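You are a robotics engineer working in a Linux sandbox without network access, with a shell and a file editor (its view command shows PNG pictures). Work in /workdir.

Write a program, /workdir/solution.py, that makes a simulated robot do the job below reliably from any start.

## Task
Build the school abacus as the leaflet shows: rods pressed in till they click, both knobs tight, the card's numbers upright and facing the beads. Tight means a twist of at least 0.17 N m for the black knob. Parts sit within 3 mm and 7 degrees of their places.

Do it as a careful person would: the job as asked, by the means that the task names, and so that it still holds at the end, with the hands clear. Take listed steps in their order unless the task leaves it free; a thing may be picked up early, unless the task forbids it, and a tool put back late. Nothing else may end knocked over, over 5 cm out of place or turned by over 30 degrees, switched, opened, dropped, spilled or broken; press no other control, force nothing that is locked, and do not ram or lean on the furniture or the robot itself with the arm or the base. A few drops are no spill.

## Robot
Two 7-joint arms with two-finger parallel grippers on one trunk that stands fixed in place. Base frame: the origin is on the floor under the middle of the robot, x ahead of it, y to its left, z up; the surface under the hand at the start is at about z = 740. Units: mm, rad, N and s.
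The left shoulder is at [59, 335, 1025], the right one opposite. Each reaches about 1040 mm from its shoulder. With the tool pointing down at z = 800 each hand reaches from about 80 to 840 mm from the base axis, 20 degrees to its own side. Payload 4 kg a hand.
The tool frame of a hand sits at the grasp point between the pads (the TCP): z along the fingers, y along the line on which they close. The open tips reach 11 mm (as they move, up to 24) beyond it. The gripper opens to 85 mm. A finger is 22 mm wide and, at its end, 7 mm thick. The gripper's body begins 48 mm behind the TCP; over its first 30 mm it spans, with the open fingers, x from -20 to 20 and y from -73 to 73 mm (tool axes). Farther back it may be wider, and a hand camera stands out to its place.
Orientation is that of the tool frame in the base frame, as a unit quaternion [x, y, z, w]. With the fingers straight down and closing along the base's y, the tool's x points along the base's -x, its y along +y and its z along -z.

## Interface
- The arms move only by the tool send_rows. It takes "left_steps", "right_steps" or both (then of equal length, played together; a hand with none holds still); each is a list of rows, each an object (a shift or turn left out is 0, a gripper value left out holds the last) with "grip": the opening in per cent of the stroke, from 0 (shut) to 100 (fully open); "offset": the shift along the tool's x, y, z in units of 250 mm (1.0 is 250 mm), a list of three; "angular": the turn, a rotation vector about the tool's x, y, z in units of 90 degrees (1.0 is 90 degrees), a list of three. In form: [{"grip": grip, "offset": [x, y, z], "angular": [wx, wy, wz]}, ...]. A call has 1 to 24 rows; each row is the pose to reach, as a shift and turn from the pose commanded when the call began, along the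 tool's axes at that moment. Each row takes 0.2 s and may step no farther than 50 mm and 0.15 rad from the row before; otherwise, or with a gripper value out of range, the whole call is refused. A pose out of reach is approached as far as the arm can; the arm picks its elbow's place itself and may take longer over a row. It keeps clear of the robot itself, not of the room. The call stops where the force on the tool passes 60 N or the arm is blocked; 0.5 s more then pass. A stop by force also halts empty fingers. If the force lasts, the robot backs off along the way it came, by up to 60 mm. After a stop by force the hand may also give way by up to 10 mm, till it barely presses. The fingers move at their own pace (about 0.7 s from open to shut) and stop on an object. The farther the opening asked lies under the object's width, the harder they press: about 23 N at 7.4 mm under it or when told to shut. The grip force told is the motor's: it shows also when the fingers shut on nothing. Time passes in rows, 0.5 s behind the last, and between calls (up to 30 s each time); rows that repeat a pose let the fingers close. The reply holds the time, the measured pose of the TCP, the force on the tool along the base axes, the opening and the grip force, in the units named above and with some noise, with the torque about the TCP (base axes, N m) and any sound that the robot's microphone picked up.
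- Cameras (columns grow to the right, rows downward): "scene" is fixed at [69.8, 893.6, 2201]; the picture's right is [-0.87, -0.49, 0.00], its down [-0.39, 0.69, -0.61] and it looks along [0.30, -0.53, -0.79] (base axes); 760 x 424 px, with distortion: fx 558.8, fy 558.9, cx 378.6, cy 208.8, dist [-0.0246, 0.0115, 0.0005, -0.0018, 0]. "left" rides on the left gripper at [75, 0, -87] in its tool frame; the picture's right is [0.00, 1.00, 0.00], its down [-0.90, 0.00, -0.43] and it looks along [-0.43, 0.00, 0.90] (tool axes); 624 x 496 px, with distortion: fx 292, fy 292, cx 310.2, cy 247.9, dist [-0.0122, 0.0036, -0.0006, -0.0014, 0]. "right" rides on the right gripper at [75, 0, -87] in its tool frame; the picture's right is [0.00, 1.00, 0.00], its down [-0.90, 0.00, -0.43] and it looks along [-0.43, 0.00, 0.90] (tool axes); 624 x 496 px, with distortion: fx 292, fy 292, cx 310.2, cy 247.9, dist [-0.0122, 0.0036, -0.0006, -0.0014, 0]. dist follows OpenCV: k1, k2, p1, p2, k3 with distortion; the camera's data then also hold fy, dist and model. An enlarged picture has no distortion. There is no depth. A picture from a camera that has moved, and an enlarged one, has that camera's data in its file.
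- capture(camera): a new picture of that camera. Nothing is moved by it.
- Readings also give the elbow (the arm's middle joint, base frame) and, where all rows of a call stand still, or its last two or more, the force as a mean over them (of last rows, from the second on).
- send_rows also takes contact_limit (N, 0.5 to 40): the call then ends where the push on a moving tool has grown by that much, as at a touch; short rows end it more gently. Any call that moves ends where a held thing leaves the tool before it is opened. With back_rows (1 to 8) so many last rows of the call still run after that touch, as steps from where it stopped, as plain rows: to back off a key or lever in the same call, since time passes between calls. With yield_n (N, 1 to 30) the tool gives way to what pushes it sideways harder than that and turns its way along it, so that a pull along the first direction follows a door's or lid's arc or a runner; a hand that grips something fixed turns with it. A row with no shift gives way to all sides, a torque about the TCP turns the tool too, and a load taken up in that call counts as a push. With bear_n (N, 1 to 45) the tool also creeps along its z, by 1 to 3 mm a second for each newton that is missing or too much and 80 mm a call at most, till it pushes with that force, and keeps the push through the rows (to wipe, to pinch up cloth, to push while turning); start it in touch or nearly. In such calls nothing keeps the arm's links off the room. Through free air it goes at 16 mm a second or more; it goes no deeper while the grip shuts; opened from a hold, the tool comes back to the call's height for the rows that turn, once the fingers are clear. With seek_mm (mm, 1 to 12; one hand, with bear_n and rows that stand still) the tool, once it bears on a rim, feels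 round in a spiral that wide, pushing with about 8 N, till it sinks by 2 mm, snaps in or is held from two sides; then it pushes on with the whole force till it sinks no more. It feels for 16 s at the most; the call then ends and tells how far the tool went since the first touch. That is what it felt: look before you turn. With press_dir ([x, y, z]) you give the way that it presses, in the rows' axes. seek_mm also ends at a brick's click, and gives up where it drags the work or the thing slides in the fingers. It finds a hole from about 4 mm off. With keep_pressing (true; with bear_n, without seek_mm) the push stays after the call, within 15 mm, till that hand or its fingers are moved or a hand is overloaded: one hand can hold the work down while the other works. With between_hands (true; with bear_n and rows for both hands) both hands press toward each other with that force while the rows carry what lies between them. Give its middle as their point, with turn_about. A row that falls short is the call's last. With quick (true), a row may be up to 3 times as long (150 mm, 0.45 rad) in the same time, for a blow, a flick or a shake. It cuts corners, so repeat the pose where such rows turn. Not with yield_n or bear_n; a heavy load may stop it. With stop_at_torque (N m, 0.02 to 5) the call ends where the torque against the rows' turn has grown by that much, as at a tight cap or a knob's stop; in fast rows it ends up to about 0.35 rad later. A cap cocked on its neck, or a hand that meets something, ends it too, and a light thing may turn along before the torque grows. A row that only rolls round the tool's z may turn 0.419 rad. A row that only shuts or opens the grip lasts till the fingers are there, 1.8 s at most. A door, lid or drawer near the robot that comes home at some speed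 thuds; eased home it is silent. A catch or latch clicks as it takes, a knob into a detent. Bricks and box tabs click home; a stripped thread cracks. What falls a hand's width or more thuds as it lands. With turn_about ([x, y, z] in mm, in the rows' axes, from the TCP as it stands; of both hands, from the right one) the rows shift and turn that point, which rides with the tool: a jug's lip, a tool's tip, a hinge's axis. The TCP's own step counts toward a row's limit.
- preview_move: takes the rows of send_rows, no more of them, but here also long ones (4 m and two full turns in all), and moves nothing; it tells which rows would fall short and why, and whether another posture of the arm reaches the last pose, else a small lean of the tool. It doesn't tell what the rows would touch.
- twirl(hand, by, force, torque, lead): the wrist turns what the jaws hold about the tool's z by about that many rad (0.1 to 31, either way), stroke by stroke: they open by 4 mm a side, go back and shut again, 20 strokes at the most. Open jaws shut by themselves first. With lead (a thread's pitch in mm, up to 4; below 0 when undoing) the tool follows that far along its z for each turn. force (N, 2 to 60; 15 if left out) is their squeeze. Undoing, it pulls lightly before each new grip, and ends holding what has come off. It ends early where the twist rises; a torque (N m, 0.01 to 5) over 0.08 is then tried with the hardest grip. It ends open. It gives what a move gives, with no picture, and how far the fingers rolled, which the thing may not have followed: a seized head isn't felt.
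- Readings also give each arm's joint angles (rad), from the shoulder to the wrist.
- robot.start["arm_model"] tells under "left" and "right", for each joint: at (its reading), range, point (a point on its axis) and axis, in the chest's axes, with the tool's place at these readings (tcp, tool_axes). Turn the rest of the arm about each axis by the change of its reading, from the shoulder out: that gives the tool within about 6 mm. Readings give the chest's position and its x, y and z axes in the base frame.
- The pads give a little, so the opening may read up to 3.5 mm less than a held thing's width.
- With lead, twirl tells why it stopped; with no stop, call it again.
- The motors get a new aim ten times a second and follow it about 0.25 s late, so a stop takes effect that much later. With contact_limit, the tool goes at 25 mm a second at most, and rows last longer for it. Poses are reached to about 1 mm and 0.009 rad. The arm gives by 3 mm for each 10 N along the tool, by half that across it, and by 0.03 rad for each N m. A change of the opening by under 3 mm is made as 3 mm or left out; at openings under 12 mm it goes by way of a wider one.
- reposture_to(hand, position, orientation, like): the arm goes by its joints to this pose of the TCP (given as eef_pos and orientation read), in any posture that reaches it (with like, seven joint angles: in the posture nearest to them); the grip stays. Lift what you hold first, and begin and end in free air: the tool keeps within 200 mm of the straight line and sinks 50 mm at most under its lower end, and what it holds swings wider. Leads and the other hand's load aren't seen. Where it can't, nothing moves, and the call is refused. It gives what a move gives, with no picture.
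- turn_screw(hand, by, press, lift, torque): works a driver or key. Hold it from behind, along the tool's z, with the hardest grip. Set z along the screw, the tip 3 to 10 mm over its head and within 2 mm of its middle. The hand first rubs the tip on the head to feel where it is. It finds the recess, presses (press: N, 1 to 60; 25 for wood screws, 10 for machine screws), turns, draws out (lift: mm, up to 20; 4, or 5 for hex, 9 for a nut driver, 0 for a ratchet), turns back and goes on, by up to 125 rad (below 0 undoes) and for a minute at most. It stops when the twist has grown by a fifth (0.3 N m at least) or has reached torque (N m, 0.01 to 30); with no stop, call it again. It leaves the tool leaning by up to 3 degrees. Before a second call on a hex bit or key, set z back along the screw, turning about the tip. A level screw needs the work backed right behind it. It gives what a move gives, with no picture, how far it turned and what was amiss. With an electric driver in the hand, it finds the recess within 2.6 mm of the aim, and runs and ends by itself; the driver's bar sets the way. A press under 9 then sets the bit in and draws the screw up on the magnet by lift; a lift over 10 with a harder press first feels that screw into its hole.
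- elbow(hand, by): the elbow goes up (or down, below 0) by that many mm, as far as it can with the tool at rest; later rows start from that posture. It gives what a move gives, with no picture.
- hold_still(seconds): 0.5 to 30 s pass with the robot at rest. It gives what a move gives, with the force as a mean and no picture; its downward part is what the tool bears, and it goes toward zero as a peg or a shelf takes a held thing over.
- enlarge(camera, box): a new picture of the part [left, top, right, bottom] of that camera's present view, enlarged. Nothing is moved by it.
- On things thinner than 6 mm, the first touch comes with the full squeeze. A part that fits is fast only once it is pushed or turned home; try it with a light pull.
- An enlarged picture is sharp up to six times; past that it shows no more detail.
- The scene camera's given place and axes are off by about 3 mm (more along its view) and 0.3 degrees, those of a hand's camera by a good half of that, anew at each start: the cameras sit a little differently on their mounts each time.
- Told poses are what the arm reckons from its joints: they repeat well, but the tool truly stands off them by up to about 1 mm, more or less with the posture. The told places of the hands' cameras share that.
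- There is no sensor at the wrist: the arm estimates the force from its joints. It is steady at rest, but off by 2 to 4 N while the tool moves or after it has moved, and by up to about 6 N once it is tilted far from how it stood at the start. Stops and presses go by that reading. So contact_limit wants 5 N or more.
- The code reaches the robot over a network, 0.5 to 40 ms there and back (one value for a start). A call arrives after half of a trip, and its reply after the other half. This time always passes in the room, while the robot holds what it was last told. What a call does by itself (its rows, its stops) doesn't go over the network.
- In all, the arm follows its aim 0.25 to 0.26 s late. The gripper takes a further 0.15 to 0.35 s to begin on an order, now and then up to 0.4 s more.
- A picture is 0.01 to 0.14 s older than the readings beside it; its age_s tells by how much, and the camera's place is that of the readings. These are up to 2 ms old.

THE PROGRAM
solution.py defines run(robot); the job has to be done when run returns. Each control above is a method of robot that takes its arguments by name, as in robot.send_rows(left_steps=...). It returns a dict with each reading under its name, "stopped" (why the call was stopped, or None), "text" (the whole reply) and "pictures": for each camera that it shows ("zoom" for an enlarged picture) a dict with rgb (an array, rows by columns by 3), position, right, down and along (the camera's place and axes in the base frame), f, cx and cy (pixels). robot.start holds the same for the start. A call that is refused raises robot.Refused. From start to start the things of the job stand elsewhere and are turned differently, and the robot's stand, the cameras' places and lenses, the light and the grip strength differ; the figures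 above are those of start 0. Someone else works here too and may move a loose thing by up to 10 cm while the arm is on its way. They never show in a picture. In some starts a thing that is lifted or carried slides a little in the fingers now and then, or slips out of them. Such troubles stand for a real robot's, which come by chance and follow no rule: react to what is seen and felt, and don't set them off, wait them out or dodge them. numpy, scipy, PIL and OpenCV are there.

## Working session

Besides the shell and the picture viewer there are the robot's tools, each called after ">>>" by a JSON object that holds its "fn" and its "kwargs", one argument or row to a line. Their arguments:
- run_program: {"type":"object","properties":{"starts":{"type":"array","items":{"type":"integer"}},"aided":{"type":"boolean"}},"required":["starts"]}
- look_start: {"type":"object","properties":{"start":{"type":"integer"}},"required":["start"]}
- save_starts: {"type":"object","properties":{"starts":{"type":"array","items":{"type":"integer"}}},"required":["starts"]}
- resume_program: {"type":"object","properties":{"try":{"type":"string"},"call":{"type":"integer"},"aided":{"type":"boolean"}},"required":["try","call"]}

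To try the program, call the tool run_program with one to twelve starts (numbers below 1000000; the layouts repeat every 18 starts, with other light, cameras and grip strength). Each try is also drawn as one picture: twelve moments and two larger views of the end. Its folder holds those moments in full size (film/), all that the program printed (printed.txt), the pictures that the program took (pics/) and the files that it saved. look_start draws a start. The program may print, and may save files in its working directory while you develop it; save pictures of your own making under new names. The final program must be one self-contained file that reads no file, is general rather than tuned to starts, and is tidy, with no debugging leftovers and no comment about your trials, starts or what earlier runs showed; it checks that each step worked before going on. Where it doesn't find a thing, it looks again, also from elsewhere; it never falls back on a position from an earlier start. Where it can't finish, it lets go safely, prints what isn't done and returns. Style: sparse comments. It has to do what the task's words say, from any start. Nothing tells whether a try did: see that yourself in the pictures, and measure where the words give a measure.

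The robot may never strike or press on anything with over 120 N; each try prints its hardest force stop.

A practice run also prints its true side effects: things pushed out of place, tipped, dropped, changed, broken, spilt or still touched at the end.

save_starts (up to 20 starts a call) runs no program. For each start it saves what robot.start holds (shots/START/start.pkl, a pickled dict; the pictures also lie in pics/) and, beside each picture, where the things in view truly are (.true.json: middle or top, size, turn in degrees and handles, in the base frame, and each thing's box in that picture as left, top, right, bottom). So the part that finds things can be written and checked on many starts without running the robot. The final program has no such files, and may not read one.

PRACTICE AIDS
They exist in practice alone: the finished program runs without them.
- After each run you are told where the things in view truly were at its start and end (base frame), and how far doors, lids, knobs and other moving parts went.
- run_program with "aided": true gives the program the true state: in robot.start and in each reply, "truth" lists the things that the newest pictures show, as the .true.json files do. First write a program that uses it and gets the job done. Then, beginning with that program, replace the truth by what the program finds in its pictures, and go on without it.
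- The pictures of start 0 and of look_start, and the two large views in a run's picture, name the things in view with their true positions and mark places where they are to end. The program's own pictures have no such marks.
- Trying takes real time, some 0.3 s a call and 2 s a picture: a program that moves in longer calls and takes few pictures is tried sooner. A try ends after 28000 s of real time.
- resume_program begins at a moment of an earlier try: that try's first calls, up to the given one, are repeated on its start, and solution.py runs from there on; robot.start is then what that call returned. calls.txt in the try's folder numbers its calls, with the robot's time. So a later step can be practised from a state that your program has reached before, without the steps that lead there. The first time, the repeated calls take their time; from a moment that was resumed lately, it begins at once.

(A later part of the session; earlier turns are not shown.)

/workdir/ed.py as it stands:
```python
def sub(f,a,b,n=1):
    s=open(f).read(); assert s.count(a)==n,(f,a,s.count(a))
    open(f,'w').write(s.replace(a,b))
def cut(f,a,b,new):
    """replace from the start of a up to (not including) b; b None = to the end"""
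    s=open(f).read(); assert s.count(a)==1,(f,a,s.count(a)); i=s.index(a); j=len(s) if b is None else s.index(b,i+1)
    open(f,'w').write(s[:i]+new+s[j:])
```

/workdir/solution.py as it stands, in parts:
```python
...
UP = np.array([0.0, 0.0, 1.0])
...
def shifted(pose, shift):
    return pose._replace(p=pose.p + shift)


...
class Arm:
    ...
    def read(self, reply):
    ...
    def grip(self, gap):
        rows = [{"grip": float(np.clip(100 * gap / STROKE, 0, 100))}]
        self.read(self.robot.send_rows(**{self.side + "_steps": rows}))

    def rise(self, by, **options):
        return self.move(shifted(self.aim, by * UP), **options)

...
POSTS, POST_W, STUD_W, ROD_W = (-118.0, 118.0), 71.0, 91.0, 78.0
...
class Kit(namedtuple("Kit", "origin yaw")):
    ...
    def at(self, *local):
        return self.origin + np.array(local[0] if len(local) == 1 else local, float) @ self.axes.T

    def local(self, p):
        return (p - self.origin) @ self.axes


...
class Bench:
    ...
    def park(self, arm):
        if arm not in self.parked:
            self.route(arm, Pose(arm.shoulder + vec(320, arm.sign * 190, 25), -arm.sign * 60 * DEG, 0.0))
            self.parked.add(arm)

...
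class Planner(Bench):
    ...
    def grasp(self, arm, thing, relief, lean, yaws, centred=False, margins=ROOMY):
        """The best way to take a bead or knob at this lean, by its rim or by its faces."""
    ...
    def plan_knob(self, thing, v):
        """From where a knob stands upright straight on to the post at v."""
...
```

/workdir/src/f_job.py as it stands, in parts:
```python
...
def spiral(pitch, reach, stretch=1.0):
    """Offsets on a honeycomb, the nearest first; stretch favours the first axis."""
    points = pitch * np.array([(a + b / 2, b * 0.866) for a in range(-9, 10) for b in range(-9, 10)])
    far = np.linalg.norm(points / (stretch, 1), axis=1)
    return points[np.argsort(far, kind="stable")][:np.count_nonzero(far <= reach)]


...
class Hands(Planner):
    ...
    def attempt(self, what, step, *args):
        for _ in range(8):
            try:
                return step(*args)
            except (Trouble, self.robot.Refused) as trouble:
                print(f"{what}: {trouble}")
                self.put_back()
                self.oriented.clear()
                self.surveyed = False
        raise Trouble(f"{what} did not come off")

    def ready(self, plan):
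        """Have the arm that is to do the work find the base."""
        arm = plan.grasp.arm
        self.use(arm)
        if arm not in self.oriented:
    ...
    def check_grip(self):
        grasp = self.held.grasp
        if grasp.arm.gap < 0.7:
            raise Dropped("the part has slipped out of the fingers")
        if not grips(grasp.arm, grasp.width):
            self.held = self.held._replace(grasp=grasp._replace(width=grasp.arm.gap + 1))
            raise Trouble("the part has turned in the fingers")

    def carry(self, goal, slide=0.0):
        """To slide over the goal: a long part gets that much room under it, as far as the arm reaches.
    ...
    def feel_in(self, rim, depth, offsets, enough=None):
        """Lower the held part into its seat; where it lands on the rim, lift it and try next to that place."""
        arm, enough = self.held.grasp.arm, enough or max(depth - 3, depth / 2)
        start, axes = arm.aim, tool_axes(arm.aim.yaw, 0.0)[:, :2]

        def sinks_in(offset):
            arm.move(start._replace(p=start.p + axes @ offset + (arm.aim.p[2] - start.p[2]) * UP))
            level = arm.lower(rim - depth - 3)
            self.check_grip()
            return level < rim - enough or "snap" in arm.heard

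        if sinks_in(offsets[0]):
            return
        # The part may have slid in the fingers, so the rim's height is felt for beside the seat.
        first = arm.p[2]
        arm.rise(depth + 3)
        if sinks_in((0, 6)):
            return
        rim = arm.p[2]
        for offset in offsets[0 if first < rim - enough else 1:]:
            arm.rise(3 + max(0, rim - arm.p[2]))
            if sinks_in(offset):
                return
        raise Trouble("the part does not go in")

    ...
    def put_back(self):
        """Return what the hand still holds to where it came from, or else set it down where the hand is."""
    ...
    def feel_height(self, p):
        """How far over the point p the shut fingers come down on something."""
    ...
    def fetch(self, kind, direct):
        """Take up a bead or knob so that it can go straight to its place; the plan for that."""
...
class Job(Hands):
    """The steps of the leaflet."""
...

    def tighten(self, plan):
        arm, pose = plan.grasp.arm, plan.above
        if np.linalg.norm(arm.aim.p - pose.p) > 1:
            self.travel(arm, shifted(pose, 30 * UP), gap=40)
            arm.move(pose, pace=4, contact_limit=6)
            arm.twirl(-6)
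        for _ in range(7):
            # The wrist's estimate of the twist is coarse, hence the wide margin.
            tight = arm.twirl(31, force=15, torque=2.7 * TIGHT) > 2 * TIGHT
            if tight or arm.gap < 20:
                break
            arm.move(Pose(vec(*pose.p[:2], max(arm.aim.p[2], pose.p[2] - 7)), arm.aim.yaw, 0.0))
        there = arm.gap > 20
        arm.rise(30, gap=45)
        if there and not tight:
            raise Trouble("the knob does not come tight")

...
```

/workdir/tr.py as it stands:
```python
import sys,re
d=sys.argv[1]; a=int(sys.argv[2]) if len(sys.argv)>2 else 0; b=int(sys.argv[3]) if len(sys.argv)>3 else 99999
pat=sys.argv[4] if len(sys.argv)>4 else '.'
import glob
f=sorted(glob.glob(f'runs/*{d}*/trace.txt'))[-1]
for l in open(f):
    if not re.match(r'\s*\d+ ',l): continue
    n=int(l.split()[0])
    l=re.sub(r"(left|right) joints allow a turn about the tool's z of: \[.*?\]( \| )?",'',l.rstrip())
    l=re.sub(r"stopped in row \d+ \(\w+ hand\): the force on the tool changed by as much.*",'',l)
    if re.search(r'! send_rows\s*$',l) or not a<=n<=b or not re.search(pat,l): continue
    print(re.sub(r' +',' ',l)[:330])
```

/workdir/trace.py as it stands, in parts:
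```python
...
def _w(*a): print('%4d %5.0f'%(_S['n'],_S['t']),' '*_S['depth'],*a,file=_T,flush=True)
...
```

```bash
cd /workdir && cat > probe.py <<'E'
import numpy as np
def run(robot):
    print("\n".join(l[:200] for l in robot.start["text"].splitlines()))
    for c in ("scene", "left", "right"):
        r = robot.capture(camera=c)
        print([(t["name"], t["centre"], t["tilt"]) for t in r.get("truth") or [] if "rail" in t["name"] or "card" in t["name"]])
    robot.enlarge(camera="scene", box=[280, 60, 520, 300])
E
cp probe.py solution.py; python3 tr.py 051_start179 318 365 | cut -c1-220
```

```text
 319 536 fit_thing pic315 -> knob(-100.8 -11.4 -13.0) t0/0
 321 538 orient = left [501.07 -13.44 774.47] -0.20
 323 542 track pic323 -> . 0.52 d=[-0.2 0.4 0. ]
 323 542 take G[l c0.0 (-101.2 -9.5 4.2) y-150 l0 hold[ 0. 0. 17.2] gap35] . 25
 325 544 grip = 0 -> 24.8 at (-101.2 -9.7 4.1) F[-0.9 0.3 1.9]
 326 546 carry (0.0 -118.0 129.2) y-27 l0
 328 552 feel_in 887.72 3.50 .
 331 557 lower = (-0.3 -118.1 117.1) z891.6 (asked 881.2) F[-1.3 0.7 0.6] gap24.8
 335 562 lower = (-2.1 -123.7 117.2) z891.7 (asked 881.2) F[ 0.8 -0.7 1. ] gap24.8
 339 566 lower = (-0.9 -117.7 117.1) z891.6 (asked 885.2) F[-0.1 1.2 1.1] gap24.8
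 343 571 lower = (1.7 -118.6 117.0) z891.5 (asked 885.2) F[ 0.2 -0.2 0.7] gap24.8
 347 576 lower = (-1.5 -119.6 116.9) z891.4 (asked 885.2) F[-0.2 1. 0.9] gap24.8
 350 579 lower = (1.5 -115.0 112.9) z887.4 (asked 885.2) F[1.5 1.4 3.6] gap24.8
 350 579 feel_in = (1.5 -115.0 112.9)
 351 642 ! twirl fingers rolled: 15.708 | strokes: 6
 353 713 ! twirl fingers rolled: 15.882 | strokes: 6
 355 753 ! twirl fingers rolled: 5.568 | strokes: 4 | stopped: it turns too hard, or the strokes slip, at about 0.42 N m
 358 760 lower = (3.0 -116.7 129.8) z904.3 (asked 904.5) F[-0.8 -1.1 0.4] gap0.0
 360 764 lower = (3.2 -117.1 122.3) z896.8 (asked 891.5) F[0.5 1. 0.7] gap0.0
 361 765 feel_height = -0.67
 361 765 attempt tightening the left knob . 118.00
 361 765 inspect r knob(-118.1 -381.6 -20.3)
```

>>> {"fn": "resume_program", "kwargs": {
  "try": "050_start179",
  "call": 335,
  "aided": true
}}

```text
start 179: the program ran to its end; ended at 566 s after 4 calls; force stops 0; side effects: abacus knob is still touched; picture: runs/052_start179/film.png
truly, at the start (base frame, mm): red bead middle [548.0, 292.0, 759.0], turned 142.0 degrees; red bead middle [634.0, 391.0, 747.0], turned -158.0 degrees; red bead middle [549.0, 241.0, 759.0], turned -53.0 degrees; yellow bead middle [374.0, 251.0, 759.0], turned 159.0 degrees; yellow bead middle [673.0, 72.0, 747.0], turned -66.0 degrees; green bead middle [698.0, 237.0, 747.0], turned 134.0 degrees; green bead middle [351.0, 388.0, 747.0], turned 176.0 degrees; green bead middle [444.0, 264.0, 759.0], turned -18.0 degrees; green bead middle [441.0, 397.0, 747.0], turned -76.0 degrees; blue bead middle [552.0, 174.0, 759.0], turned 12.0 degrees; blue bead middle [568.0, 341.0, 759.0], turned 73.0 degrees; top rail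 middle [410.0, -10.0, 765.0], turned -90.0 degrees; number card middle [593.0, -280.0, 814.0], turned -90.0 degrees; steel rod middle [417.0, -211.0, 798.0], turned -90.0 degrees; steel rod middle [417.0, -257.0, 798.0], turned -90.0 degrees; steel rod middle [417.0, -304.0, 798.0], turned -90.0 degrees
truly, at the end (base frame, mm): red bead middle [501.0, 61.0, 795.0], turned 142.0 degrees; red bead middle [502.0, 61.0, 809.0], turned -159.0 degrees; red bead middle [501.0, 61.0, 781.0], turned -51.0 degrees; yellow bead middle [501.0, 13.0, 781.0], turned 162.0 degrees; yellow bead middle [501.0, 13.0, 795.0], turned -22.0 degrees; green bead middle [502.0, -35.0, 823.0], turned 161.0 degrees; green bead middle [503.0, -34.0, 795.0], turned 175.0 degrees; green bead middle [502.0, -35.0, 781.0], turned -20.0 degrees; green bead middle [502.0, -34.0, 809.0], turned -74.0 degrees; blue bead middle [503.0, -82.0, 795.0], turned 15.0 degrees; blue bead middle [503.0, -83.0, 781.0], turned 75.0 degrees; top rail middle [502.0, -12.0, 850.0], turned -90.0 degrees; number card middle [596.0, -280.0, 814.0], turned -90.0 degrees; steel rod middle [502.0, 61.0, 806.0], turned -90.0 degrees; steel rod middle [502.0, 13.0, 806.0], turned -90.0 degrees; steel rod middle [502.0, -35.0, 806.0], turned -90.0 degrees
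time_s: 565.9
left_eef_pos: [501.3, -130.1, 903.5]
left_orientation: [0.973, -0.233, -0.001, -0.001]
left_contact_force: [0.0, -0.5, 0.2]
left_moment: [0.15, -0.04, -0.17]
left_finger_gap: 24.8
left_grasp_force: 28.2
left_joint angles: [1.094, 0.984, 0.803, 0.909, -0.646, 1.456, -0.017]
left_elbow: [228.0, 20.0, 1254.1]
right_eef_pos: [377.4, -524.9, 1049.4]
right_orientation: [0.866, 0.501, 0.0, 0.0]
right_contact_force: [-0.9, -1.1, -1.6]
right_moment: [0.28, -0.19, 0.08]
right_finger_gap: 42.1
right_grasp_force: 0.1
right_joint angles: [-0.838, 0.183, -0.34, 1.658, 0.063, 1.312, 1.534]
right_elbow: [105.9, -388.9, 1439.0]
left joints allow a turn about the tool's z of: [3.491, -3.142]
chest position: [-0.0, 0.1, 1024.8]
chest axes: [[1.0, 0.0, 0.0], [0.0, 1.0, 0.0], [0.0, 0.0, 1.0]]
[('top rail', [502.0, -12.0, 850.0], 0), ('number card', [596.0, -280.0, 814.0], 6)]
[('top rail', [502.0, -12.0, 850.0], 0), ('number card', [596.0, -280.0, 814.0], 6)]
[('top rail', [502.0, -12.0, 850.0], 0), ('number card', [596.0, -280.0, 814.0], 6)]
```

```bash
cd /workdir && cat > probe.py <<'E'
import numpy as np
def run(robot):
    print(" ".join(l[:90] for l in robot.start["text"].splitlines() if not l.startswith(("right", "chest"))))
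    r = robot.capture(camera="left")
    robot.enlarge(camera="scene", box=[280, 60, 520, 300])
E
cp probe.py solution.py; grep -h . runs/050_start179/calls.txt | sed -n '412,424p' | tr '\n' ';'
```

```text
412 648.8 s send_rows;413 650.1 s send_rows;414 650.8 s send_rows;415 651.5 s send_rows;416 652.9 s send_rows;417 655.7 s send_rows;418 656.9 s send_rows;419 657.5 s send_rows;420 660.9 s send_rows;421 660.9 s capture;422 662.3 s send_rows;423 662.3 s capture;424 665.0 s send_rows;
```

>>> {"fn": "resume_program", "kwargs": {
  "try": "050_start179",
  "call": 415
}}

```text
start 179: the program ran to its end; ended at 652 s after 2 calls; force stops 0; side effects: abacus knob is still touched; picture: runs/053_start179/film.png
truly, at the start (base frame, mm): red bead middle [548.0, 292.0, 759.0], turned 142.0 degrees; red bead middle [634.0, 391.0, 747.0], turned -158.0 degrees; red bead middle [549.0, 241.0, 759.0], turned -53.0 degrees; yellow bead middle [374.0, 251.0, 759.0], turned 159.0 degrees; yellow bead middle [673.0, 72.0, 747.0], turned -66.0 degrees; green bead middle [698.0, 237.0, 747.0], turned 134.0 degrees; green bead middle [351.0, 388.0, 747.0], turned 176.0 degrees; green bead middle [444.0, 264.0, 759.0], turned -18.0 degrees; green bead middle [441.0, 397.0, 747.0], turned -76.0 degrees; blue bead middle [552.0, 174.0, 759.0], turned 12.0 degrees; blue bead middle [568.0, 341.0, 759.0], turned 73.0 degrees; top rail middle [410.0, -10.0, 765.0], turned -90.0 degrees; number card middle [593.0, -280.0, 814.0], turned -90.0 degrees; steel rod middle [417.0, -211.0, 798.0], turned -90.0 degrees; steel rod middle [417.0, -257.0, 798.0], turned -90.0 degrees; steel rod middle [417.0, -304.0, 798.0], turned -90.0 degrees
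truly, at the end (base frame, mm): red bead middle [502.0, 61.0, 795.0], turned 144.0 degrees; red bead middle [502.0, 61.0, 809.0], turned -166.0 degrees; red bead middle [502.0, 62.0, 781.0], turned -49.0 degrees; yellow bead middle [503.0, 13.0, 781.0], turned 158.0 degrees; yellow bead middle [503.0, 13.0, 795.0], turned -30.0 degrees; green bead middle [503.0, -35.0, 823.0], turned 156.0 degrees; green bead middle [503.0, -34.0, 795.0], turned 173.0 degrees; green bead middle [503.0, -34.0, 781.0], turned -20.0 degrees; green bead middle [502.0, -35.0, 809.0], turned -74.0 degrees; blue bead middle [503.0, -82.0, 795.0], turned 19.0 degrees; blue bead middle [503.0, -82.0, 781.0], turned 74.0 degrees; top rail middle [502.0, -10.0, 850.0], turned -90.0 degrees; number card middle [595.0, -280.0, 814.0], turned -90.0 degrees; steel rod middle [503.0, 61.0, 806.0], turned -90.0 degrees; steel rod middle [503.0, 13.0, 806.0], turned -90.0 degrees; steel rod middle [503.0, -83.0, 806.0], turned -90.0 degrees
time_s: 651.5 left_eef_pos: [504.7, -129.5, 887.7] left_orientation: [0.973, -0.229, -0.003, -0.003] left_contact_force: [-0.5, 4.0, 0.0] left_moment: [0.05, -0.54, -0.16] left_finger_gap: 24.4 left_grasp_force: 28.2 left_joint angles: [1.051, 0.983, 0.674, 0.911, -0.55, 1.403, -0.065] left_elbow: [241.0, 28.0, 1255.1] left joints allow a turn about the tool's z of: [3.491, -3.142]
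```

```bash
cd /workdir; cat > probe.py <<'E'
import numpy as np
def run(robot):
    print(" ".join(l[:120] for l in robot.start["text"].splitlines() if not l.startswith(("right", "chest", "left_j", "left j", "left_el"))))
    robot.enlarge(camera="left", box=[210, 230, 410, 390])
E
cp probe.py solution.py
```

```text
(no output)
```

>>> {"fn": "resume_program", "kwargs": {
  "try": "050_start179",
  "call": 338
}}

```text
start 179: the program ran to its end; ended at 571 s after 1 calls; force stops 0; side effects: abacus knob is still touched; picture: runs/054_start179/film.png
truly, at the start (base frame, mm): red bead middle [548.0, 292.0, 759.0], turned 142.0 degrees; red bead middle [634.0, 391.0, 747.0], turned -158.0 degrees; red bead middle [549.0, 241.0, 759.0], turned -53.0 degrees; yellow bead middle [374.0, 251.0, 759.0], turned 159.0 degrees; yellow bead middle [673.0, 72.0, 747.0], turned -66.0 degrees; green bead middle [698.0, 237.0, 747.0], turned 134.0 degrees; green bead middle [351.0, 388.0, 747.0], turned 176.0 degrees; green bead middle [444.0, 264.0, 759.0], turned -18.0 degrees; green bead middle [441.0, 397.0, 747.0], turned -76.0 degrees; blue bead middle [552.0, 174.0, 759.0], turned 12.0 degrees; blue bead middle [568.0, 341.0, 759.0], turned 73.0 degrees; top rail middle [410.0, -10.0, 765.0], turned -90.0 degrees; number card middle [593.0, -280.0, 814.0], turned -90.0 degrees; steel rod middle [417.0, -211.0, 798.0], turned -90.0 degrees; steel rod middle [417.0, -257.0, 798.0], turned -90.0 degrees; steel rod middle [417.0, -304.0, 798.0], turned -90.0 degrees
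truly, at the end (base frame, mm): red bead middle [502.0, 62.0, 795.0], turned 144.0 degrees; red bead middle [502.0, 62.0, 809.0], turned -167.0 degrees; red bead middle [502.0, 62.0, 781.0], turned -49.0 degrees; yellow bead middle [502.0, 13.0, 781.0], turned 158.0 degrees; yellow bead middle [502.0, 14.0, 795.0], turned -30.0 degrees; green bead middle [502.0, -34.0, 823.0], turned 155.0 degrees; green bead middle [502.0, -33.0, 795.0], turned 173.0 degrees; green bead middle [502.0, -33.0, 781.0], turned -21.0 degrees; green bead middle [501.0, -34.0, 809.0], turned -75.0 degrees; blue bead middle [502.0, -81.0, 795.0], turned 19.0 degrees; blue bead middle [502.0, -81.0, 781.0], turned 74.0 degrees; top rail middle [501.0, -9.0, 850.0], turned -90.0 degrees; number card middle [596.0, -280.0, 814.0], turned -90.0 degrees; steel rod middle [502.0, 14.0, 806.0], turned -91.0 degrees; steel rod middle [502.0, -34.0, 806.0], turned -90.0 degrees; steel rod middle [502.0, -82.0, 806.0], turned -90.0 degrees
time_s: 570.8 left_eef_pos: [503.1, -128.5, 887.2] left_orientation: [0.974, -0.227, -0.001, -0.001] left_contact_force: [1.1, 2.7, 0.3] left_moment: [0.04, -0.13, 0.0] left_finger_gap: 24.8 left_grasp_force: 28.2 stopped in row 6 (left hand): the force on the tool changed by as much as was asked; the commanded pose now lies on the
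```

>>> {"fn": "resume_program", "kwargs": {
  "try": "050_start179",
  "call": 342
}}

```text
start 179: the program ran to its end; ended at 576 s after 1 calls; force stops 0; side effects: abacus knob is still touched; picture: runs/055_start179/film.png
truly, at the start (base frame, mm): red bead middle [548.0, 292.0, 759.0], turned 142.0 degrees; red bead middle [634.0, 391.0, 747.0], turned -158.0 degrees; red bead middle [549.0, 241.0, 759.0], turned -53.0 degrees; yellow bead middle [374.0, 251.0, 759.0], turned 159.0 degrees; yellow bead middle [673.0, 72.0, 747.0], turned -66.0 degrees; green bead middle [698.0, 237.0, 747.0], turned 134.0 degrees; green bead middle [351.0, 388.0, 747.0], turned 176.0 degrees; green bead middle [444.0, 264.0, 759.0], turned -18.0 degrees; green bead middle [441.0, 397.0, 747.0], turned -76.0 degrees; blue bead middle [552.0, 174.0, 759.0], turned 12.0 degrees; blue bead middle [568.0, 341.0, 759.0], turned 73.0 degrees; top rail middle [410.0, -10.0, 765.0], turned -90.0 degrees; number card middle [593.0, -280.0, 814.0], turned -90.0 degrees; steel rod middle [417.0, -211.0, 798.0], turned -90.0 degrees; steel rod middle [417.0, -257.0, 798.0], turned -90.0 degrees; steel rod middle [417.0, -304.0, 798.0], turned -90.0 degrees
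truly, at the end (base frame, mm): red bead middle [500.0, 61.0, 796.0], turned 144.0 degrees; red bead middle [500.0, 61.0, 810.0], turned -166.0 degrees; red bead middle [500.0, 62.0, 782.0], turned -49.0 degrees; yellow bead middle [501.0, 13.0, 782.0], turned 158.0 degrees; yellow bead middle [501.0, 13.0, 796.0], turned -30.0 degrees; green bead middle [500.0, -35.0, 824.0], turned 156.0 degrees; green bead middle [500.0, -34.0, 796.0], turned 173.0 degrees; green bead middle [501.0, -34.0, 782.0], turned -20.0 degrees; green bead middle [500.0, -35.0, 810.0], turned -74.0 degrees; blue bead middle [501.0, -82.0, 796.0], turned 19.0 degrees; blue bead middle [501.0, -82.0, 782.0], turned 74.0 degrees; top rail middle [499.0, -10.0, 851.0], turned -90.0 degrees; number card middle [595.0, -280.0, 814.0], turned -90.0 degrees; steel rod middle [500.0, 13.0, 807.0], turned -90.0 degrees; steel rod middle [500.0, -35.0, 807.0], turned -90.0 degrees; steel rod middle [500.0, -83.0, 807.0], turned -90.0 degrees
time_s: 575.6 left_eef_pos: [500.7, -129.3, 888.0] left_orientation: [0.974, -0.227, -0.002, -0.002] left_contact_force: [0.9, 3.7, -1.1] left_moment: [0.01, -0.25, -0.05] left_finger_gap: 24.4 left_grasp_force: 28.2 stopped in row 6 (left hand): the force on the tool changed by as much as was asked; the commanded pose now lies on the
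```

```bash
cd /workdir && cp final_v29.py solution.py && diff <(cat src/*.py) final_v29.py && echo same && cat > e1.py <<'E'
from ed import *
sub('src/f_job.py','''        if sinks_in((0, 6)):
            return
''','''        if sinks_in((0, 6)) or arm.p[2] < first - enough:
            return
''')
sub('src/f_job.py','''            self.oriented.clear()
            plan = self.fetch("knob", lambda thing: self.plan_knob(thing, v))
            self.carry(shifted(plan.above, 12 * UP))
            # The stud enters so little that the rim's height always has to be felt.
            self.feel_in(plan.above.p[2] - 4, plan.sink, spiral(1.2, 2.6, 1.3))
            self.last_plan, self.held = plan._replace(above=plan.grasp.arm.aim), None
            self.knobs.add(v)
''','''            self.set_knob_on(v)
''')
sub('src/f_job.py','''    def tighten(self, plan):
''','''    def set_knob_on(self, v):
        self.oriented.clear()
        plan = self.fetch("knob", lambda thing: self.plan_knob(thing, v))
        try:
            self.carry(shifted(plan.above, 12 * UP))
            # The stud enters so little that the rim has to be felt, and first, for its thread may catch at once.
            self.feel_in(plan.above.p[2] - 4, plan.sink, [(0, -6), *spiral(1.2, 2.6, 1.3)])
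            seat, self.held = plan.grasp.arm.aim, None
        except Dropped:
            seat = shifted(plan.above, -plan.sink * UP)
            self.put_back()
            if self.feel_height(self.kit.at(0, v, STUD_W + 14)) < -4:
                raise
        self.last_plan = plan._replace(above=seat)
        self.knobs.add(v)

    def tighten(self, plan):
''')
E
python3 e1.py && cat > exp_knob.py <<'E'

def run(robot):
    job=Job(robot); job.attempt('kit',job.set_up)
    job.attempt('rail',job.fit_rail)
    rng=np.random.default_rng(int(abs(job.kit.origin[0]*1e5))%99991)
    drop=[POSTS[int(rng.integers(2))]] if rng.random()<0.6 else []
    plain=Job.feel_in
    def feel_in(s,rim,depth,offsets,*a):
        arm=s.held.grasp.arm
        if drop and abs(s.kit.local(arm.p)[1]-drop[0])<10:
            drop.pop(); _w('DROP'); print('dropped over the stud'); arm.rise(-4); arm.grip(32); arm.rise(12); arm.grip(0); s.check_grip()
        return plain(s,rim,depth,offsets,*a)
    Job.feel_in=feel_in
    for v in POSTS:
        try: job.attempt('knob',job.screw_knob,v); print('knob',v,'ok',round(_S['t']))
        except Trouble: print('knob',v,'FAILED'); break
    for arm in job.arms: job.park(arm)
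E
(cat src/*.py; cat exp_knob.py trace.py) > solution.py; python3 -c "import ast;ast.parse(open('solution.py').read())"; cat src/*.py | awk 'length>120'
```

```text
same
```

>>> {"fn": "run_program", "kwargs": {
  "starts": [179,143,161,170,171,165,176,178],
  "aided": true
}}

```text
start 179: the program ran to its end; ended at 642 s after 143 calls; force stops 0; side effects: none; picture: runs/056_start179/film.png
truly, at the start (base frame, mm): red bead middle [548.0, 292.0, 759.0], turned 142.0 degrees; red bead middle [634.0, 391.0, 747.0], turned -158.0 degrees; red bead middle [549.0, 241.0, 759.0], turned -53.0 degrees; yellow bead middle [374.0, 251.0, 759.0], turned 159.0 degrees; yellow bead middle [673.0, 72.0, 747.0], turned -66.0 degrees; green bead middle [698.0, 237.0, 747.0], turned 134.0 degrees; green bead middle [351.0, 388.0, 747.0], turned 176.0 degrees; green bead middle [444.0, 264.0, 759.0], turned -18.0 degrees; green bead middle [441.0, 397.0, 747.0], turned -76.0 degrees; blue bead middle [552.0, 174.0, 759.0], turned 12.0 degrees; blue bead middle [568.0, 341.0, 759.0], turned 73.0 degrees; top rail middle [410.0, -10.0, 765.0], turned -90.0 degrees; number card middle [593.0, -280.0, 814.0], turned -90.0 degrees; steel rod middle [417.0, -211.0, 798.0], turned -90.0 degrees; steel rod middle [417.0, -257.0, 798.0], turned -90.0 degrees; steel rod middle [417.0, -304.0, 798.0], turned -90.0 degrees
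truly, at the end (base frame, mm): red bead middle [548.0, 292.0, 759.0], turned 142.0 degrees; red bead middle [634.0, 391.0, 747.0], turned -158.0 degrees; red bead middle [549.0, 241.0, 759.0], turned -53.0 degrees; yellow bead middle [374.0, 251.0, 759.0], turned 159.0 degrees; yellow bead middle [673.0, 72.0, 747.0], turned -66.0 degrees; green bead middle [698.0, 237.0, 747.0], turned 134.0 degrees; green bead middle [351.0, 388.0, 747.0], turned 176.0 degrees; green bead middle [444.0, 264.0, 759.0], turned -18.0 degrees; green bead middle [441.0, 397.0, 747.0], turned -76.0 degrees; blue bead middle [552.0, 174.0, 759.0], turned 12.0 degrees; blue bead middle [568.0, 341.0, 759.0], turned 73.0 degrees; top rail middle [502.0, -11.0, 850.0], turned -91.0 degrees; number card middle [595.0, -280.0, 814.0], turned -90.0 degrees; steel rod middle [416.0, -211.0, 798.0], turned -90.0 degrees; steel rod middle [416.0, -258.0, 798.0], turned -90.0 degrees; steel rod middle [416.0, -305.0, 798.0], turned -90.0 degrees
dropped over the stud
knob -118.0 ok 398
knob 118.0 ok 638
real 923 sim 642.1 calls 143

start 143: the program ran to its end; ended at 611 s after 146 calls; force stops 0; side effects: none; picture: runs/056_start143/film.png
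truly, at the start (base frame, mm): red bead middle [548.0, 292.0, 759.0], turned 142.0 degrees; red bead middle [635.0, 391.0, 747.0], turned -158.0 degrees; red bead middle [549.0, 241.0, 759.0], turned -53.0 degrees; yellow bead middle [374.0, 251.0, 759.0], turned 159.0 degrees; yellow bead middle [673.0, 72.0, 747.0], turned -66.0 degrees; green bead middle [698.0, 237.0, 747.0], turned 134.0 degrees; green bead middle [351.0, 388.0, 747.0], turned 176.0 degrees; green bead middle [444.0, 264.0, 759.0], turned -18.0 degrees; green bead middle [441.0, 397.0, 747.0], turned -76.0 degrees; blue bead middle [552.0, 174.0, 759.0], turned 12.0 degrees; blue bead middle [568.0, 341.0, 759.0], turned 73.0 degrees; top rail middle [410.0, -10.0, 765.0], turned -90.0 degrees; number card middle [593.0, -280.0, 814.0], turned -90.0 degrees; steel rod middle [416.0, -211.0, 798.0], turned -90.0 degrees; steel rod middle [416.0, -257.0, 798.0], turned -90.0 degrees; steel rod middle [416.0, -304.0, 798.0], turned -90.0 degrees
truly, at the end (base frame, mm): red bead middle [548.0, 292.0, 759.0], turned 142.0 degrees; red bead middle [635.0, 391.0, 747.0], turned -158.0 degrees; red bead middle [549.0, 241.0, 759.0], turned -53.0 degrees; yellow bead middle [374.0, 251.0, 759.0], turned 159.0 degrees; yellow bead middle [673.0, 72.0, 747.0], turned -66.0 degrees; green bead middle [698.0, 237.0, 747.0], turned 134.0 degrees; green bead middle [351.0, 388.0, 747.0], turned 176.0 degrees; green bead middle [444.0, 264.0, 759.0], turned -18.0 degrees; green bead middle [441.0, 397.0, 747.0], turned -76.0 degrees; blue bead middle [552.0, 174.0, 759.0], turned 12.0 degrees; blue bead middle [568.0, 341.0, 759.0], turned 73.0 degrees; top rail middle [501.0, -10.0, 850.0], turned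 -90.0 degrees; number card middle [595.0, -280.0, 814.0], turned -90.0 degrees; steel rod middle [416.0, -211.0, 798.0], turned -90.0 degrees; steel rod middle [415.0, -257.0, 798.0], turned -90.0 degrees; steel rod middle [416.0, -305.0, 798.0], turned -90.0 degrees
knob -118.0 ok 352
knob 118.0 ok 607
real 926 sim 611.1 calls 146

start 161: the program ran to its end; ended at 738 s after 197 calls; force stops 0; side effects: none; picture: runs/056_start161/film.png
truly, at the start (base frame, mm): red bead middle [548.0, 292.0, 759.0], turned 142.0 degrees; red bead middle [635.0, 391.0, 747.0], turned -158.0 degrees; red bead middle [549.0, 241.0, 759.0], turned -53.0 degrees; yellow bead middle [374.0, 251.0, 759.0], turned 159.0 degrees; yellow bead middle [673.0, 72.0, 747.0], turned -66.0 degrees; green bead middle [698.0, 237.0, 747.0], turned 134.0 degrees; green bead middle [351.0, 388.0, 747.0], turned 176.0 degrees; green bead middle [444.0, 264.0, 759.0], turned -18.0 degrees; green bead middle [441.0, 397.0, 747.0], turned -76.0 degrees; blue bead middle [552.0, 174.0, 759.0], turned 12.0 degrees; blue bead middle [568.0, 341.0, 759.0], turned 73.0 degrees; top rail middle [410.0, -10.0, 765.0], turned -90.0 degrees; number card middle [593.0, -280.0, 814.0], turned -90.0 degrees; steel rod middle [416.0, -211.0, 798.0], turned -90.0 degrees; steel rod middle [416.0, -257.0, 798.0], turned -90.0 degrees; steel rod middle [416.0, -304.0, 798.0], turned -90.0 degrees
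truly, at the end (base frame, mm): red bead middle [548.0, 292.0, 759.0], turned 142.0 degrees; red bead middle [635.0, 391.0, 747.0], turned -158.0 degrees; red bead middle [549.0, 241.0, 759.0], turned -53.0 degrees; yellow bead middle [374.0, 251.0, 759.0], turned 159.0 degrees; yellow bead middle [673.0, 72.0, 747.0], turned -66.0 degrees; green bead middle [698.0, 237.0, 747.0], turned 134.0 degrees; green bead middle [351.0, 388.0, 747.0], turned 176.0 degrees; green bead middle [444.0, 264.0, 759.0], turned -18.0 degrees; green bead middle [441.0, 397.0, 747.0], turned -76.0 degrees; blue bead middle [552.0, 174.0, 759.0], turned 12.0 degrees; blue bead middle [568.0, 341.0, 759.0], turned 73.0 degrees; top rail middle [502.0, -10.0, 850.0], turned -90.0 degrees; number card middle [595.0, -280.0, 814.0], turned -90.0 degrees; steel rod middle [416.0, -211.0, 798.0], turned -90.0 degrees; steel rod middle [416.0, -258.0, 798.0], turned -90.0 degrees; steel rod middle [416.0, -305.0, 798.0], turned -90.0 degrees
knob -118.0 ok 348
dropped over the stud
knob 118.0 ok 734
real 1023 sim 738.4 calls 197

start 170: the program ran to its end; ended at 682 s after 139 calls; force stops 0; side effects: none; picture: runs/056_start170/film.png
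truly, at the start (base frame, mm): red bead middle [403.0, 22.0, 747.0], turned 143.0 degrees; red bead middle [726.0, 124.0, 747.0], turned 30.0 degrees; red bead middle [492.0, 338.0, 747.0], turned 62.0 degrees; yellow bead middle [518.0, 288.0, 759.0], turned -149.0 degrees; yellow bead middle [439.0, 208.0, 759.0], turned -14.0 degrees; green bead middle [738.0, 218.0, 747.0], turned -133.0 degrees; green bead middle [436.0, 357.0, 747.0], turned 53.0 degrees; green bead middle [648.0, 292.0, 759.0], turned -101.0 degrees; green bead middle [584.0, 354.0, 747.0], turned -109.0 degrees; blue bead middle [409.0, 290.0, 752.0], turned 107.0 degrees; blue bead middle [643.0, 134.0, 759.0], turned -57.0 degrees; top rail middle [460.0, -60.0, 765.0], turned -90.0 degrees; number card middle [643.0, -330.0, 814.0], turned -90.0 degrees; steel rod middle [467.0, -261.0, 798.0], turned -90.0 degrees; steel rod middle [467.0, -307.0, 798.0], turned -90.0 degrees; steel rod middle [467.0, -354.0, 798.0], turned -90.0 degrees
truly, at the end (base frame, mm): red bead middle [403.0, 22.0, 747.0], turned 143.0 degrees; red bead middle [726.0, 124.0, 747.0], turned 30.0 degrees; red bead middle [492.0, 338.0, 747.0], turned 62.0 degrees; yellow bead middle [518.0, 288.0, 759.0], turned -149.0 degrees; yellow bead middle [439.0, 208.0, 759.0], turned -14.0 degrees; green bead middle [738.0, 218.0, 747.0], turned -133.0 degrees; green bead middle [436.0, 357.0, 747.0], turned 53.0 degrees; green bead middle [648.0, 292.0, 759.0], turned -101.0 degrees; green bead middle [584.0, 354.0, 747.0], turned -109.0 degrees; blue bead middle [408.0, 291.0, 752.0], turned 108.0 degrees; blue bead middle [643.0, 134.0, 759.0], turned -57.0 degrees; top rail middle [553.0, -60.0, 850.0],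 turned -90.0 degrees; number card middle [646.0, -330.0, 814.0], turned -90.0 degrees; steel rod middle [466.0, -261.0, 798.0], turned -89.0 degrees; steel rod middle [466.0, -308.0, 798.0], turned -90.0 degrees; steel rod middle [466.0, -355.0, 798.0], turned -90.0 degrees
knob -118.0 ok 367
dropped over the stud
knob 118.0 ok 678
real 982 sim 681.8 calls 139

start 171: the program ran to its end; ended at 606 s after 150 calls; force stops 0; side effects: none; picture: runs/056_start171/film.png
truly, at the start (base frame, mm): red bead middle [672.0, 79.0, 759.0], turned 95.0 degrees; red bead middle [665.0, 145.0, 759.0], turned -90.0 degrees; red bead middle [548.0, 333.0, 753.0], turned -4.0 degrees; yellow bead middle [675.0, 8.0, 759.0], turned 32.0 degrees; yellow bead middle [611.0, 365.0, 747.0], turned -2.0 degrees; green bead middle [715.0, 251.0, 747.0], turned 136.0 degrees; green bead middle [402.0, 260.0, 747.0], turned -52.0 degrees; green bead middle [412.0, 91.0, 753.0], turned 143.0 degrees; green bead middle [620.0, 118.0, 759.0], turned 6.0 degrees; blue bead middle [620.0, 218.0, 759.0], turned 64.0 degrees; blue bead middle [433.0, 318.0, 759.0], turned 158.0 degrees; top rail middle [460.0, -60.0, 765.0], turned -90.0 degrees; number card middle [643.0, -330.0, 814.0], turned -90.0 degrees; steel rod middle [466.0, -261.0, 798.0], turned -90.0 degrees; steel rod middle [466.0, -308.0, 798.0], turned -90.0 degrees; steel rod middle [466.0, -354.0, 798.0], turned -90.0 degrees
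truly, at the end (base frame, mm): red bead middle [672.0, 79.0, 759.0], turned 95.0 degrees; red bead middle [665.0, 145.0, 759.0], turned -90.0 degrees; red bead middle [548.0, 333.0, 753.0], turned -4.0 degrees; yellow bead middle [675.0, 8.0, 759.0], turned 32.0 degrees; yellow bead middle [611.0, 365.0, 747.0], turned -2.0 degrees; green bead middle [715.0, 251.0, 747.0], turned 136.0 degrees; green bead middle [402.0, 260.0, 747.0], turned -52.0 degrees; green bead middle [412.0, 91.0, 753.0], turned 145.0 degrees; green bead middle [620.0, 118.0, 759.0], turned 6.0 degrees; blue bead middle [620.0, 218.0, 759.0], turned 64.0 degrees; blue bead middle [433.0, 318.0, 759.0], turned 158.0 degrees; top rail middle [551.0, -60.0, 850.0], turned -90.0 degrees; number card middle [645.0, -330.0, 814.0], turned -90.0 degrees; steel rod middle [466.0, -261.0, 798.0], turned -89.0 degrees; steel rod middle [466.0, -308.0, 798.0], turned -90.0 degrees; steel rod middle [466.0, -355.0, 798.0], turned -90.0 degrees
knob -118.0 ok 356
knob 118.0 ok 602
real 909 sim 605.8 calls 150

start 165: the program ran to its end; ended at 636 s after 140 calls; force stops 0; side effects: none; picture: runs/056_start165/film.png
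truly, at the start (base frame, mm): red bead middle [710.0, 96.0, 759.0], turned -39.0 degrees; red bead middle [799.0, 235.0, 747.0], turned -123.0 degrees; red bead middle [461.0, 163.0, 753.0], turned 77.0 degrees; yellow bead middle [631.0, 155.0, 759.0], turned -88.0 degrees; yellow bead middle [640.0, 294.0, 759.0], turned -170.0 degrees; green bead middle [770.0, 298.0, 747.0], turned -101.0 degrees; green bead middle [678.0, 246.0, 759.0], turned 87.0 degrees; green bead middle [524.0, 290.0, 759.0], turned 143.0 degrees; green bead middle [477.0, 394.0, 747.0], turned 162.0 degrees; blue bead middle [601.0, 384.0, 747.0], turned 59.0 degrees; blue bead middle [694.0, 302.0, 759.0], turned 17.0 degrees; top rail middle [510.0, -10.0, 765.0], turned -90.0 degrees; number card middle [693.0, -280.0, 814.0], turned -90.0 degrees; steel rod middle [517.0, -211.0, 798.0], turned -90.0 degrees; steel rod middle [517.0, -257.0, 798.0], turned -90.0 degrees; steel rod middle [517.0, -304.0, 798.0], turned -90.0 degrees
truly, at the end (base frame, mm): red bead middle [710.0, 96.0, 759.0], turned -39.0 degrees; red bead middle [799.0, 235.0, 747.0], turned -123.0 degrees; red bead middle [461.0, 163.0, 752.0], turned 74.0 degrees; yellow bead middle [631.0, 155.0, 759.0], turned -88.0 degrees; yellow bead middle [640.0, 294.0, 759.0], turned -170.0 degrees; green bead middle [770.0, 298.0, 747.0], turned -101.0 degrees; green bead middle [678.0, 246.0, 759.0], turned 87.0 degrees; green bead middle [524.0, 290.0, 759.0], turned 143.0 degrees; green bead middle [477.0, 394.0, 747.0], turned 162.0 degrees; blue bead middle [601.0, 384.0, 747.0], turned 59.0 degrees; blue bead middle [694.0, 302.0, 759.0], turned 17.0 degrees; top rail middle [601.0, -11.0, 850.0], turned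 -90.0 degrees; number card middle [695.0, -280.0, 814.0], turned -90.0 degrees; steel rod middle [516.0, -211.0, 798.0], turned -90.0 degrees; black knob middle [601.0, -128.0, 864.0], turned -72.0 degrees; black knob middle [602.0, 108.0, 864.0], turned -71.0 degrees
dropped over the stud
knob -118.0 ok 354
knob 118.0 ok 632
real 922 sim 636.0 calls 140

start 176: the program ran to its end; ended at 622 s after 141 calls; force stops 0; side effects: none; picture: runs/056_start176/film.png
truly, at the start (base frame, mm): red bead middle [741.0, 300.0, 759.0], turned -54.0 degrees; red bead middle [839.0, 382.0, 747.0], turned 44.0 degrees; red bead middle [535.0, 367.0, 759.0], turned 88.0 degrees; yellow bead middle [504.0, 92.0, 753.0], turned 101.0 degrees; yellow bead middle [641.0, 450.0, 759.0], turned -92.0 degrees; green bead middle [772.0, 404.0, 759.0], turned -93.0 degrees; green bead middle [808.0, 162.0, 753.0], turned -76.0 degrees; green bead middle [733.0, 227.0, 759.0], turned -53.0 degrees; green bead middle [814.0, 215.0, 747.0], turned 151.0 degrees; blue bead middle [777.0, 105.0, 759.0], turned -118.0 degrees; blue bead middle [560.0, 469.0, 759.0], turned 108.0 degrees; top rail middle [560.0, 90.0, 765.0], turned -90.0 degrees; number card middle [743.0, -180.0, 814.0], turned -90.0 degrees; steel rod middle [566.0, -111.0, 798.0], turned -90.0 degrees; steel rod middle [566.0, -157.0, 798.0], turned -90.0 degrees; steel rod middle [566.0, -204.0, 798.0], turned -90.0 degrees
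truly, at the end (base frame, mm): red bead middle [741.0, 300.0, 759.0], turned -54.0 degrees; red bead middle [839.0, 382.0, 747.0], turned 44.0 degrees; red bead middle [535.0, 367.0, 759.0], turned 88.0 degrees; yellow bead middle [504.0, 92.0, 753.0], turned 101.0 degrees; yellow bead middle [641.0, 450.0, 759.0], turned -93.0 degrees; green bead middle [772.0, 404.0, 759.0], turned -93.0 degrees; green bead middle [809.0, 162.0, 752.0], turned -75.0 degrees; green bead middle [733.0, 227.0, 759.0], turned -53.0 degrees; green bead middle [814.0, 215.0, 747.0], turned 151.0 degrees; blue bead middle [777.0, 105.0, 759.0], turned -118.0 degrees; blue bead middle [560.0, 469.0, 759.0], turned 108.0 degrees; top rail middle [652.0, 89.0, 850.0], turned -90.0 degrees; number card middle [745.0, -180.0, 814.0], turned -90.0 degrees; steel rod middle [566.0, -111.0, 798.0], turned -90.0 degrees; steel rod middle [566.0, -158.0, 798.0], turned -90.0 degrees; steel rod middle [566.0, -205.0, 798.0], turned -90.0 degrees
knob -118.0 ok 313
knob 118.0 ok 618
real 979 sim 621.8 calls 141

start 178: the program ran to its end; ended at 667 s after 154 calls; force stops 0; side effects: none; picture: runs/056_start178/film.png
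truly, at the start (base frame, mm): red bead middle [819.0, -42.0, 747.0], turned 4.0 degrees; red bead middle [827.0, 261.0, 747.0], turned 91.0 degrees; red bead middle [506.0, -47.0, 747.0], turned -169.0 degrees; yellow bead middle [583.0, 349.0, 747.0], turned 98.0 degrees; yellow bead middle [522.0, 353.0, 747.0], turned 135.0 degrees; green bead middle [781.0, 125.0, 759.0], turned -40.0 degrees; green bead middle [750.0, 45.0, 759.0], turned 121.0 degrees; green bead middle [579.0, 295.0, 759.0], turned -115.0 degrees; green bead middle [506.0, 225.0, 747.0], turned -94.0 degrees; blue bead middle [634.0, 114.0, 759.0], turned 8.0 degrees; blue bead middle [730.0, 132.0, 759.0], turned -158.0 degrees; top rail middle [560.0, -60.0, 765.0], turned -90.0 degrees; number card middle [743.0, -330.0, 814.0], turned -90.0 degrees; steel rod middle [566.0, -261.0, 798.0], turned -90.0 degrees; steel rod middle [566.0, -307.0, 798.0], turned -90.0 degrees; steel rod middle [566.0, -354.0, 798.0], turned -90.0 degrees
truly, at the end (base frame, mm): red bead middle [819.0, -42.0, 747.0], turned 4.0 degrees; red bead middle [827.0, 261.0, 747.0], turned 91.0 degrees; red bead middle [506.0, -47.0, 747.0], turned -169.0 degrees; yellow bead middle [583.0, 349.0, 747.0], turned 98.0 degrees; yellow bead middle [522.0, 353.0, 747.0], turned 135.0 degrees; green bead middle [781.0, 125.0, 759.0], turned -40.0 degrees; green bead middle [750.0, 45.0, 759.0], turned 121.0 degrees; green bead middle [579.0, 295.0, 759.0], turned -115.0 degrees; green bead middle [506.0, 225.0, 747.0], turned -94.0 degrees; blue bead middle [634.0, 114.0, 759.0], turned 8.0 degrees; blue bead middle [730.0, 132.0, 759.0], turned -158.0 degrees; top rail middle [653.0, -61.0, 850.0], turned -90.0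 degrees; number card middle [745.0, -330.0, 814.0], turned -90.0 degrees; black knob middle [653.0, 57.0, 864.0], turned -106.0 degrees
dropped over the stud
knob -118.0 ok 384
knob 118.0 ok 663
real 950 sim 667.1 calls 154
```

```bash
cd /workdir; for s in 179 143 161 170 171 165 176 178; do echo == $s; awk '/attempt knob/{k=1} k&&/feel_in|DROP|lower =|twirl|feel_height|orient/{print}' runs/056_start$s/trace.txt | sed -E 's/ +/ /g; s/ F\[.*//; s/\(asked [0-9.]+\)//; s/fingers rolled/r/; s/\| strokes: [0-9]+//; s/stopped: it turns too hard, or the strokes slip,//; s/lower = //; s/^ [0-9]+ [0-9]+ //; s/ z[0-9.]+//' | cut -c1-70 | tr '\n' ';' | fold -w 220; echo; done
```

```text
== 179
(-104.2 1.4 6.4) ;orient = left [502. -11.44 774.1 ] -0.34;DROP;(3.6 -116.9 135.4) ;(3.3 -116.9 128.4) ;feel_height = -0.60;! twirl r: -3.054  |  at about 0.47 N m;! twirl r: 16.581 ;! twirl r: 15.708 ;! twirl r: 6.388  
|  at about 0.43 N m;(3.4 -117.0 130.3) ;(3.2 -117.2 122.6) ;feel_height = -0.40;orient = right [501.7 -10.75 774.32] -0.11;feel_in 887.57 3.50 .;(-2.5 123.4 116.9) ;(3.1 112.6 117.1) ;(-0.3 118.4 113.1) ;feel_in = (-0.3
 118.4 113.1);! twirl r: 15.359 ;! twirl r: 15.708 ;! twirl r: 6.685  |  at about 0.44 N m;(-3.0 118.5 130.0) ;(-3.7 118.7 122.2) ;feel_height = -0.82;
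== 143
(-104.9 1.1 5.2) ;orient = left [502.46 -10.75 773.99] -0.32;feel_in 887.24 3.50 .;(2.7 -112.5 117.6) ;(-2.9 -123.6 117.6) ;(0.4 -118.2 113.6) ;feel_in = (0.4 -118.2 113.6);! twirl r: 16.057 ;! twirl r: 15.708 ;! twirl r
: 5.55  | stopped: the twist at the wrist rose to the torque ;(3.8 -117.4 129.8) ;(3.6 -117.1 122.4) ;feel_height = -0.59;orient = right [500.89 -10.51 775.46] -0.09;feel_in 888.71 3.50 .;(-1.3 122.9 117.2) ;(2.7 112.4 1
17.2) ;(0.1 118.1 113.1) ;feel_in = (0.1 118.1 113.1);! twirl r: 15.359 ;! twirl r: 15.708 ;! twirl r: 6.772  | stopped: the twist at the wrist rose to the torque;(-3.5 119.1 129.9) ;(-3.6 119.3 121.2) ;feel_height = -1.
76;
== 161
(-106.2 8.2 7.2) ;orient = left [502.39 -9.62 773.98] 0.14;feel_in 887.23 3.50 .;(2.8 -113.2 117.4) ;(-2.7 -123.2 117.4) ;(-0.4 -118.5 113.2) ;feel_in = (-0.4 -118.5 113.2);! twirl r: 16.057 ;! twirl r: 15.708 ;! twirl r
: 6.702  |  at about 0.41 N m;(3.7 -117.5 129.8) ;(3.8 -117.1 122.7) ;feel_height = -0.28;orient = right [502.33 -8.45 773.83] -0.19;DROP;(-3.6 119.1 135.8) ;(-3.3 118.9 129.1) ;feel_height = 0.07;! twirl r: -3.683  |  a
t about 0.43 N m;! twirl r: 16.581 ;! twirl r: 15.708 ;! twirl r: 8.727  |  at about 0.40 N m;(-3.6 118.8 129.6) ;(-3.5 118.9 122.9) ;feel_height = -0.13;
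== 170
orient = right [552.16 -60.48 773.26] 0.05;feel_in 886.51 3.50 .;(0.6 -111.1 117.2) ;(-0.4 -123.9 117.2) ;(-0.2 -118.1 113.1) ;feel_in = (-0.2 -118.1 113.1);! twirl r: 15.708 ;! twirl r: 12.566 ;! twirl r: 12.566 ;! twir
l r: 3.159  | stopped: the twist at the wrist rose to the torque;(-3.2 -116.0 129.6) ;(-2.9 -115.8 123.4) ;feel_height = 0.44;orient = right [551.69 -60.84 773.26] -0.31;DROP;(-3.7 119.4 136.7) ;(-3.5 119.8 129.6) ;feel_
height = 0.64;! twirl r: -4.416  |  at about 0.55 N m;! twirl r: 15.882 ;! twirl r: 15.708 ;! twirl r: 6.493  | stopped: the twist at the wrist rose to the torque;(-3.0 119.2 130.0) ;(-3.2 119.3 123.4) ;feel_height = 0.4
4;
== 171
(-103.0 4.8 4.9) ;(-108.1 8.4 4.2) ;orient = right [552.06 -60.47 773.83] -0.20;feel_in 887.08 3.50 .;(0.3 -111.8 116.8) ;(0.3 -124.5 116.9) ;(0.0 -117.8 112.9) ;feel_in = (0.0 -117.8 112.9);! twirl r: 15.708 ;! twirl r:
 15.708 ;! twirl r: 7.138  |  at about 0.44 N m;(-3.2 -115.9 130.0) ;(-2.9 -115.4 122.8) ;feel_height = -0.23;orient = right [552.32 -60.57 773.83] -0.47;feel_in 887.08 3.50 .;(-1.1 124.0 116.9) ;(2.4 113.0 116.9) ;(-0.7
 118.2 112.5) ;feel_in = (-0.7 118.2 112.5);! twirl r: 15.359 ;! twirl r: 15.533 ;! twirl r: 7.191  | stopped: the twist at the wrist rose to the torque;(-3.0 119.5 130.1) ;(-3.2 119.6 122.6) ;feel_height = -0.43;
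== 165
orient = right [601.56 -9.25 774.08] 0.07;DROP;(-2.3 -115.8 136.0) ;(-2.4 -116.1 128.7) ;feel_height = -0.28;! twirl r: -3.508  |  at about 0.52 N m;! twirl r: 16.93 ;! twirl r: 15.533 ;! twirl r: 5.847  | stopped: the t
wist at the wrist rose to the torque;(-2.4 -115.9 130.1) ;(-2.7 -116.0 122.6) ;feel_height = -0.38;(-93.8 -14.1 8.0) ;orient = left [600.75 -10.39 774.34] -0.01;feel_in 887.59 3.50 .;(0.5 123.7 117.2) ;(-0.6 111.9 117.3)
 ;(0.9 118.4 113.0) ;feel_in = (0.9 118.4 113.0);! twirl r: 16.057 ;! twirl r: 15.708 ;! twirl r: 6.493  | stopped: the twist at the wrist rose to the torque;(2.7 120.3 129.5) ;(2.9 120.1 122.5) ;feel_height = -0.54;
== 176
orient = right [651.99 89.46 774.27] 0.10;feel_in 887.52 3.50 .;(0.1 -111.6 117.9) ;(0.9 -123.8 117.7) ;(-0.4 -117.9 113.5) ;feel_in = (-0.4 -117.9 113.5);! twirl r: 15.359 ;! twirl r: 15.533 ;! twirl r: 7.138  |  at abo
ut 0.37 N m;(-2.7 -116.1 129.5) ;(-3.0 -116.3 122.2) ;feel_height = -0.77;(-92.6 -9.4 10.6) ;orient = left [652.01 88.63 774.1 ] -0.08;feel_in 887.35 3.50 .;(-0.9 123.6 117.2) ;(1.3 112.4 117.1) ;(-0.3 119.5 113.0) ;feel
_in = (-0.3 119.5 113.0);! twirl r: 16.232 ;! twirl r: 12.392 ;! twirl r: 10.612 ;! twirl r: 1.92  | stopped: the twist at the wrist rose to the torque ;(2.1 120.6 129.7) ;(2.5 120.7 122.9) ;feel_height = -0.10;
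== 178
(-107.9 -7.6 7.5) ;orient = right [652.54 -60.42 773.96] -0.36;DROP;(-2.4 -115.6 135.3) ;(-2.6 -115.7 128.6) ;feel_height = -0.36;! twirl r: -6.004 ;! twirl r: 17.977 ;! twirl r: 16.232 ;! twirl r: 3.997  | stopped: the 
twist at the wrist rose to the torque;(-2.0 -115.4 129.5) ;(-2.1 -115.4 122.6) ;feel_height = -0.36;(-92.2 -9.2 8.4) ;orient = left [651.62 -59.46 773.86] -0.11;feel_in 887.11 3.50 .;(0.4 123.4 116.4) ;(-0.8 112.1 116.4)
 ;(0.7 118.0 112.6) ;feel_in = (0.7 118.0 112.6);! twirl r: 15.882 ;! twirl r: 12.566 ;! twirl r: 9.983  | stopped: the twist at the wrist rose to the torque;(2.9 119.9 129.7) ;(3.2 119.7 121.8) ;feel_height = -1.16;
```

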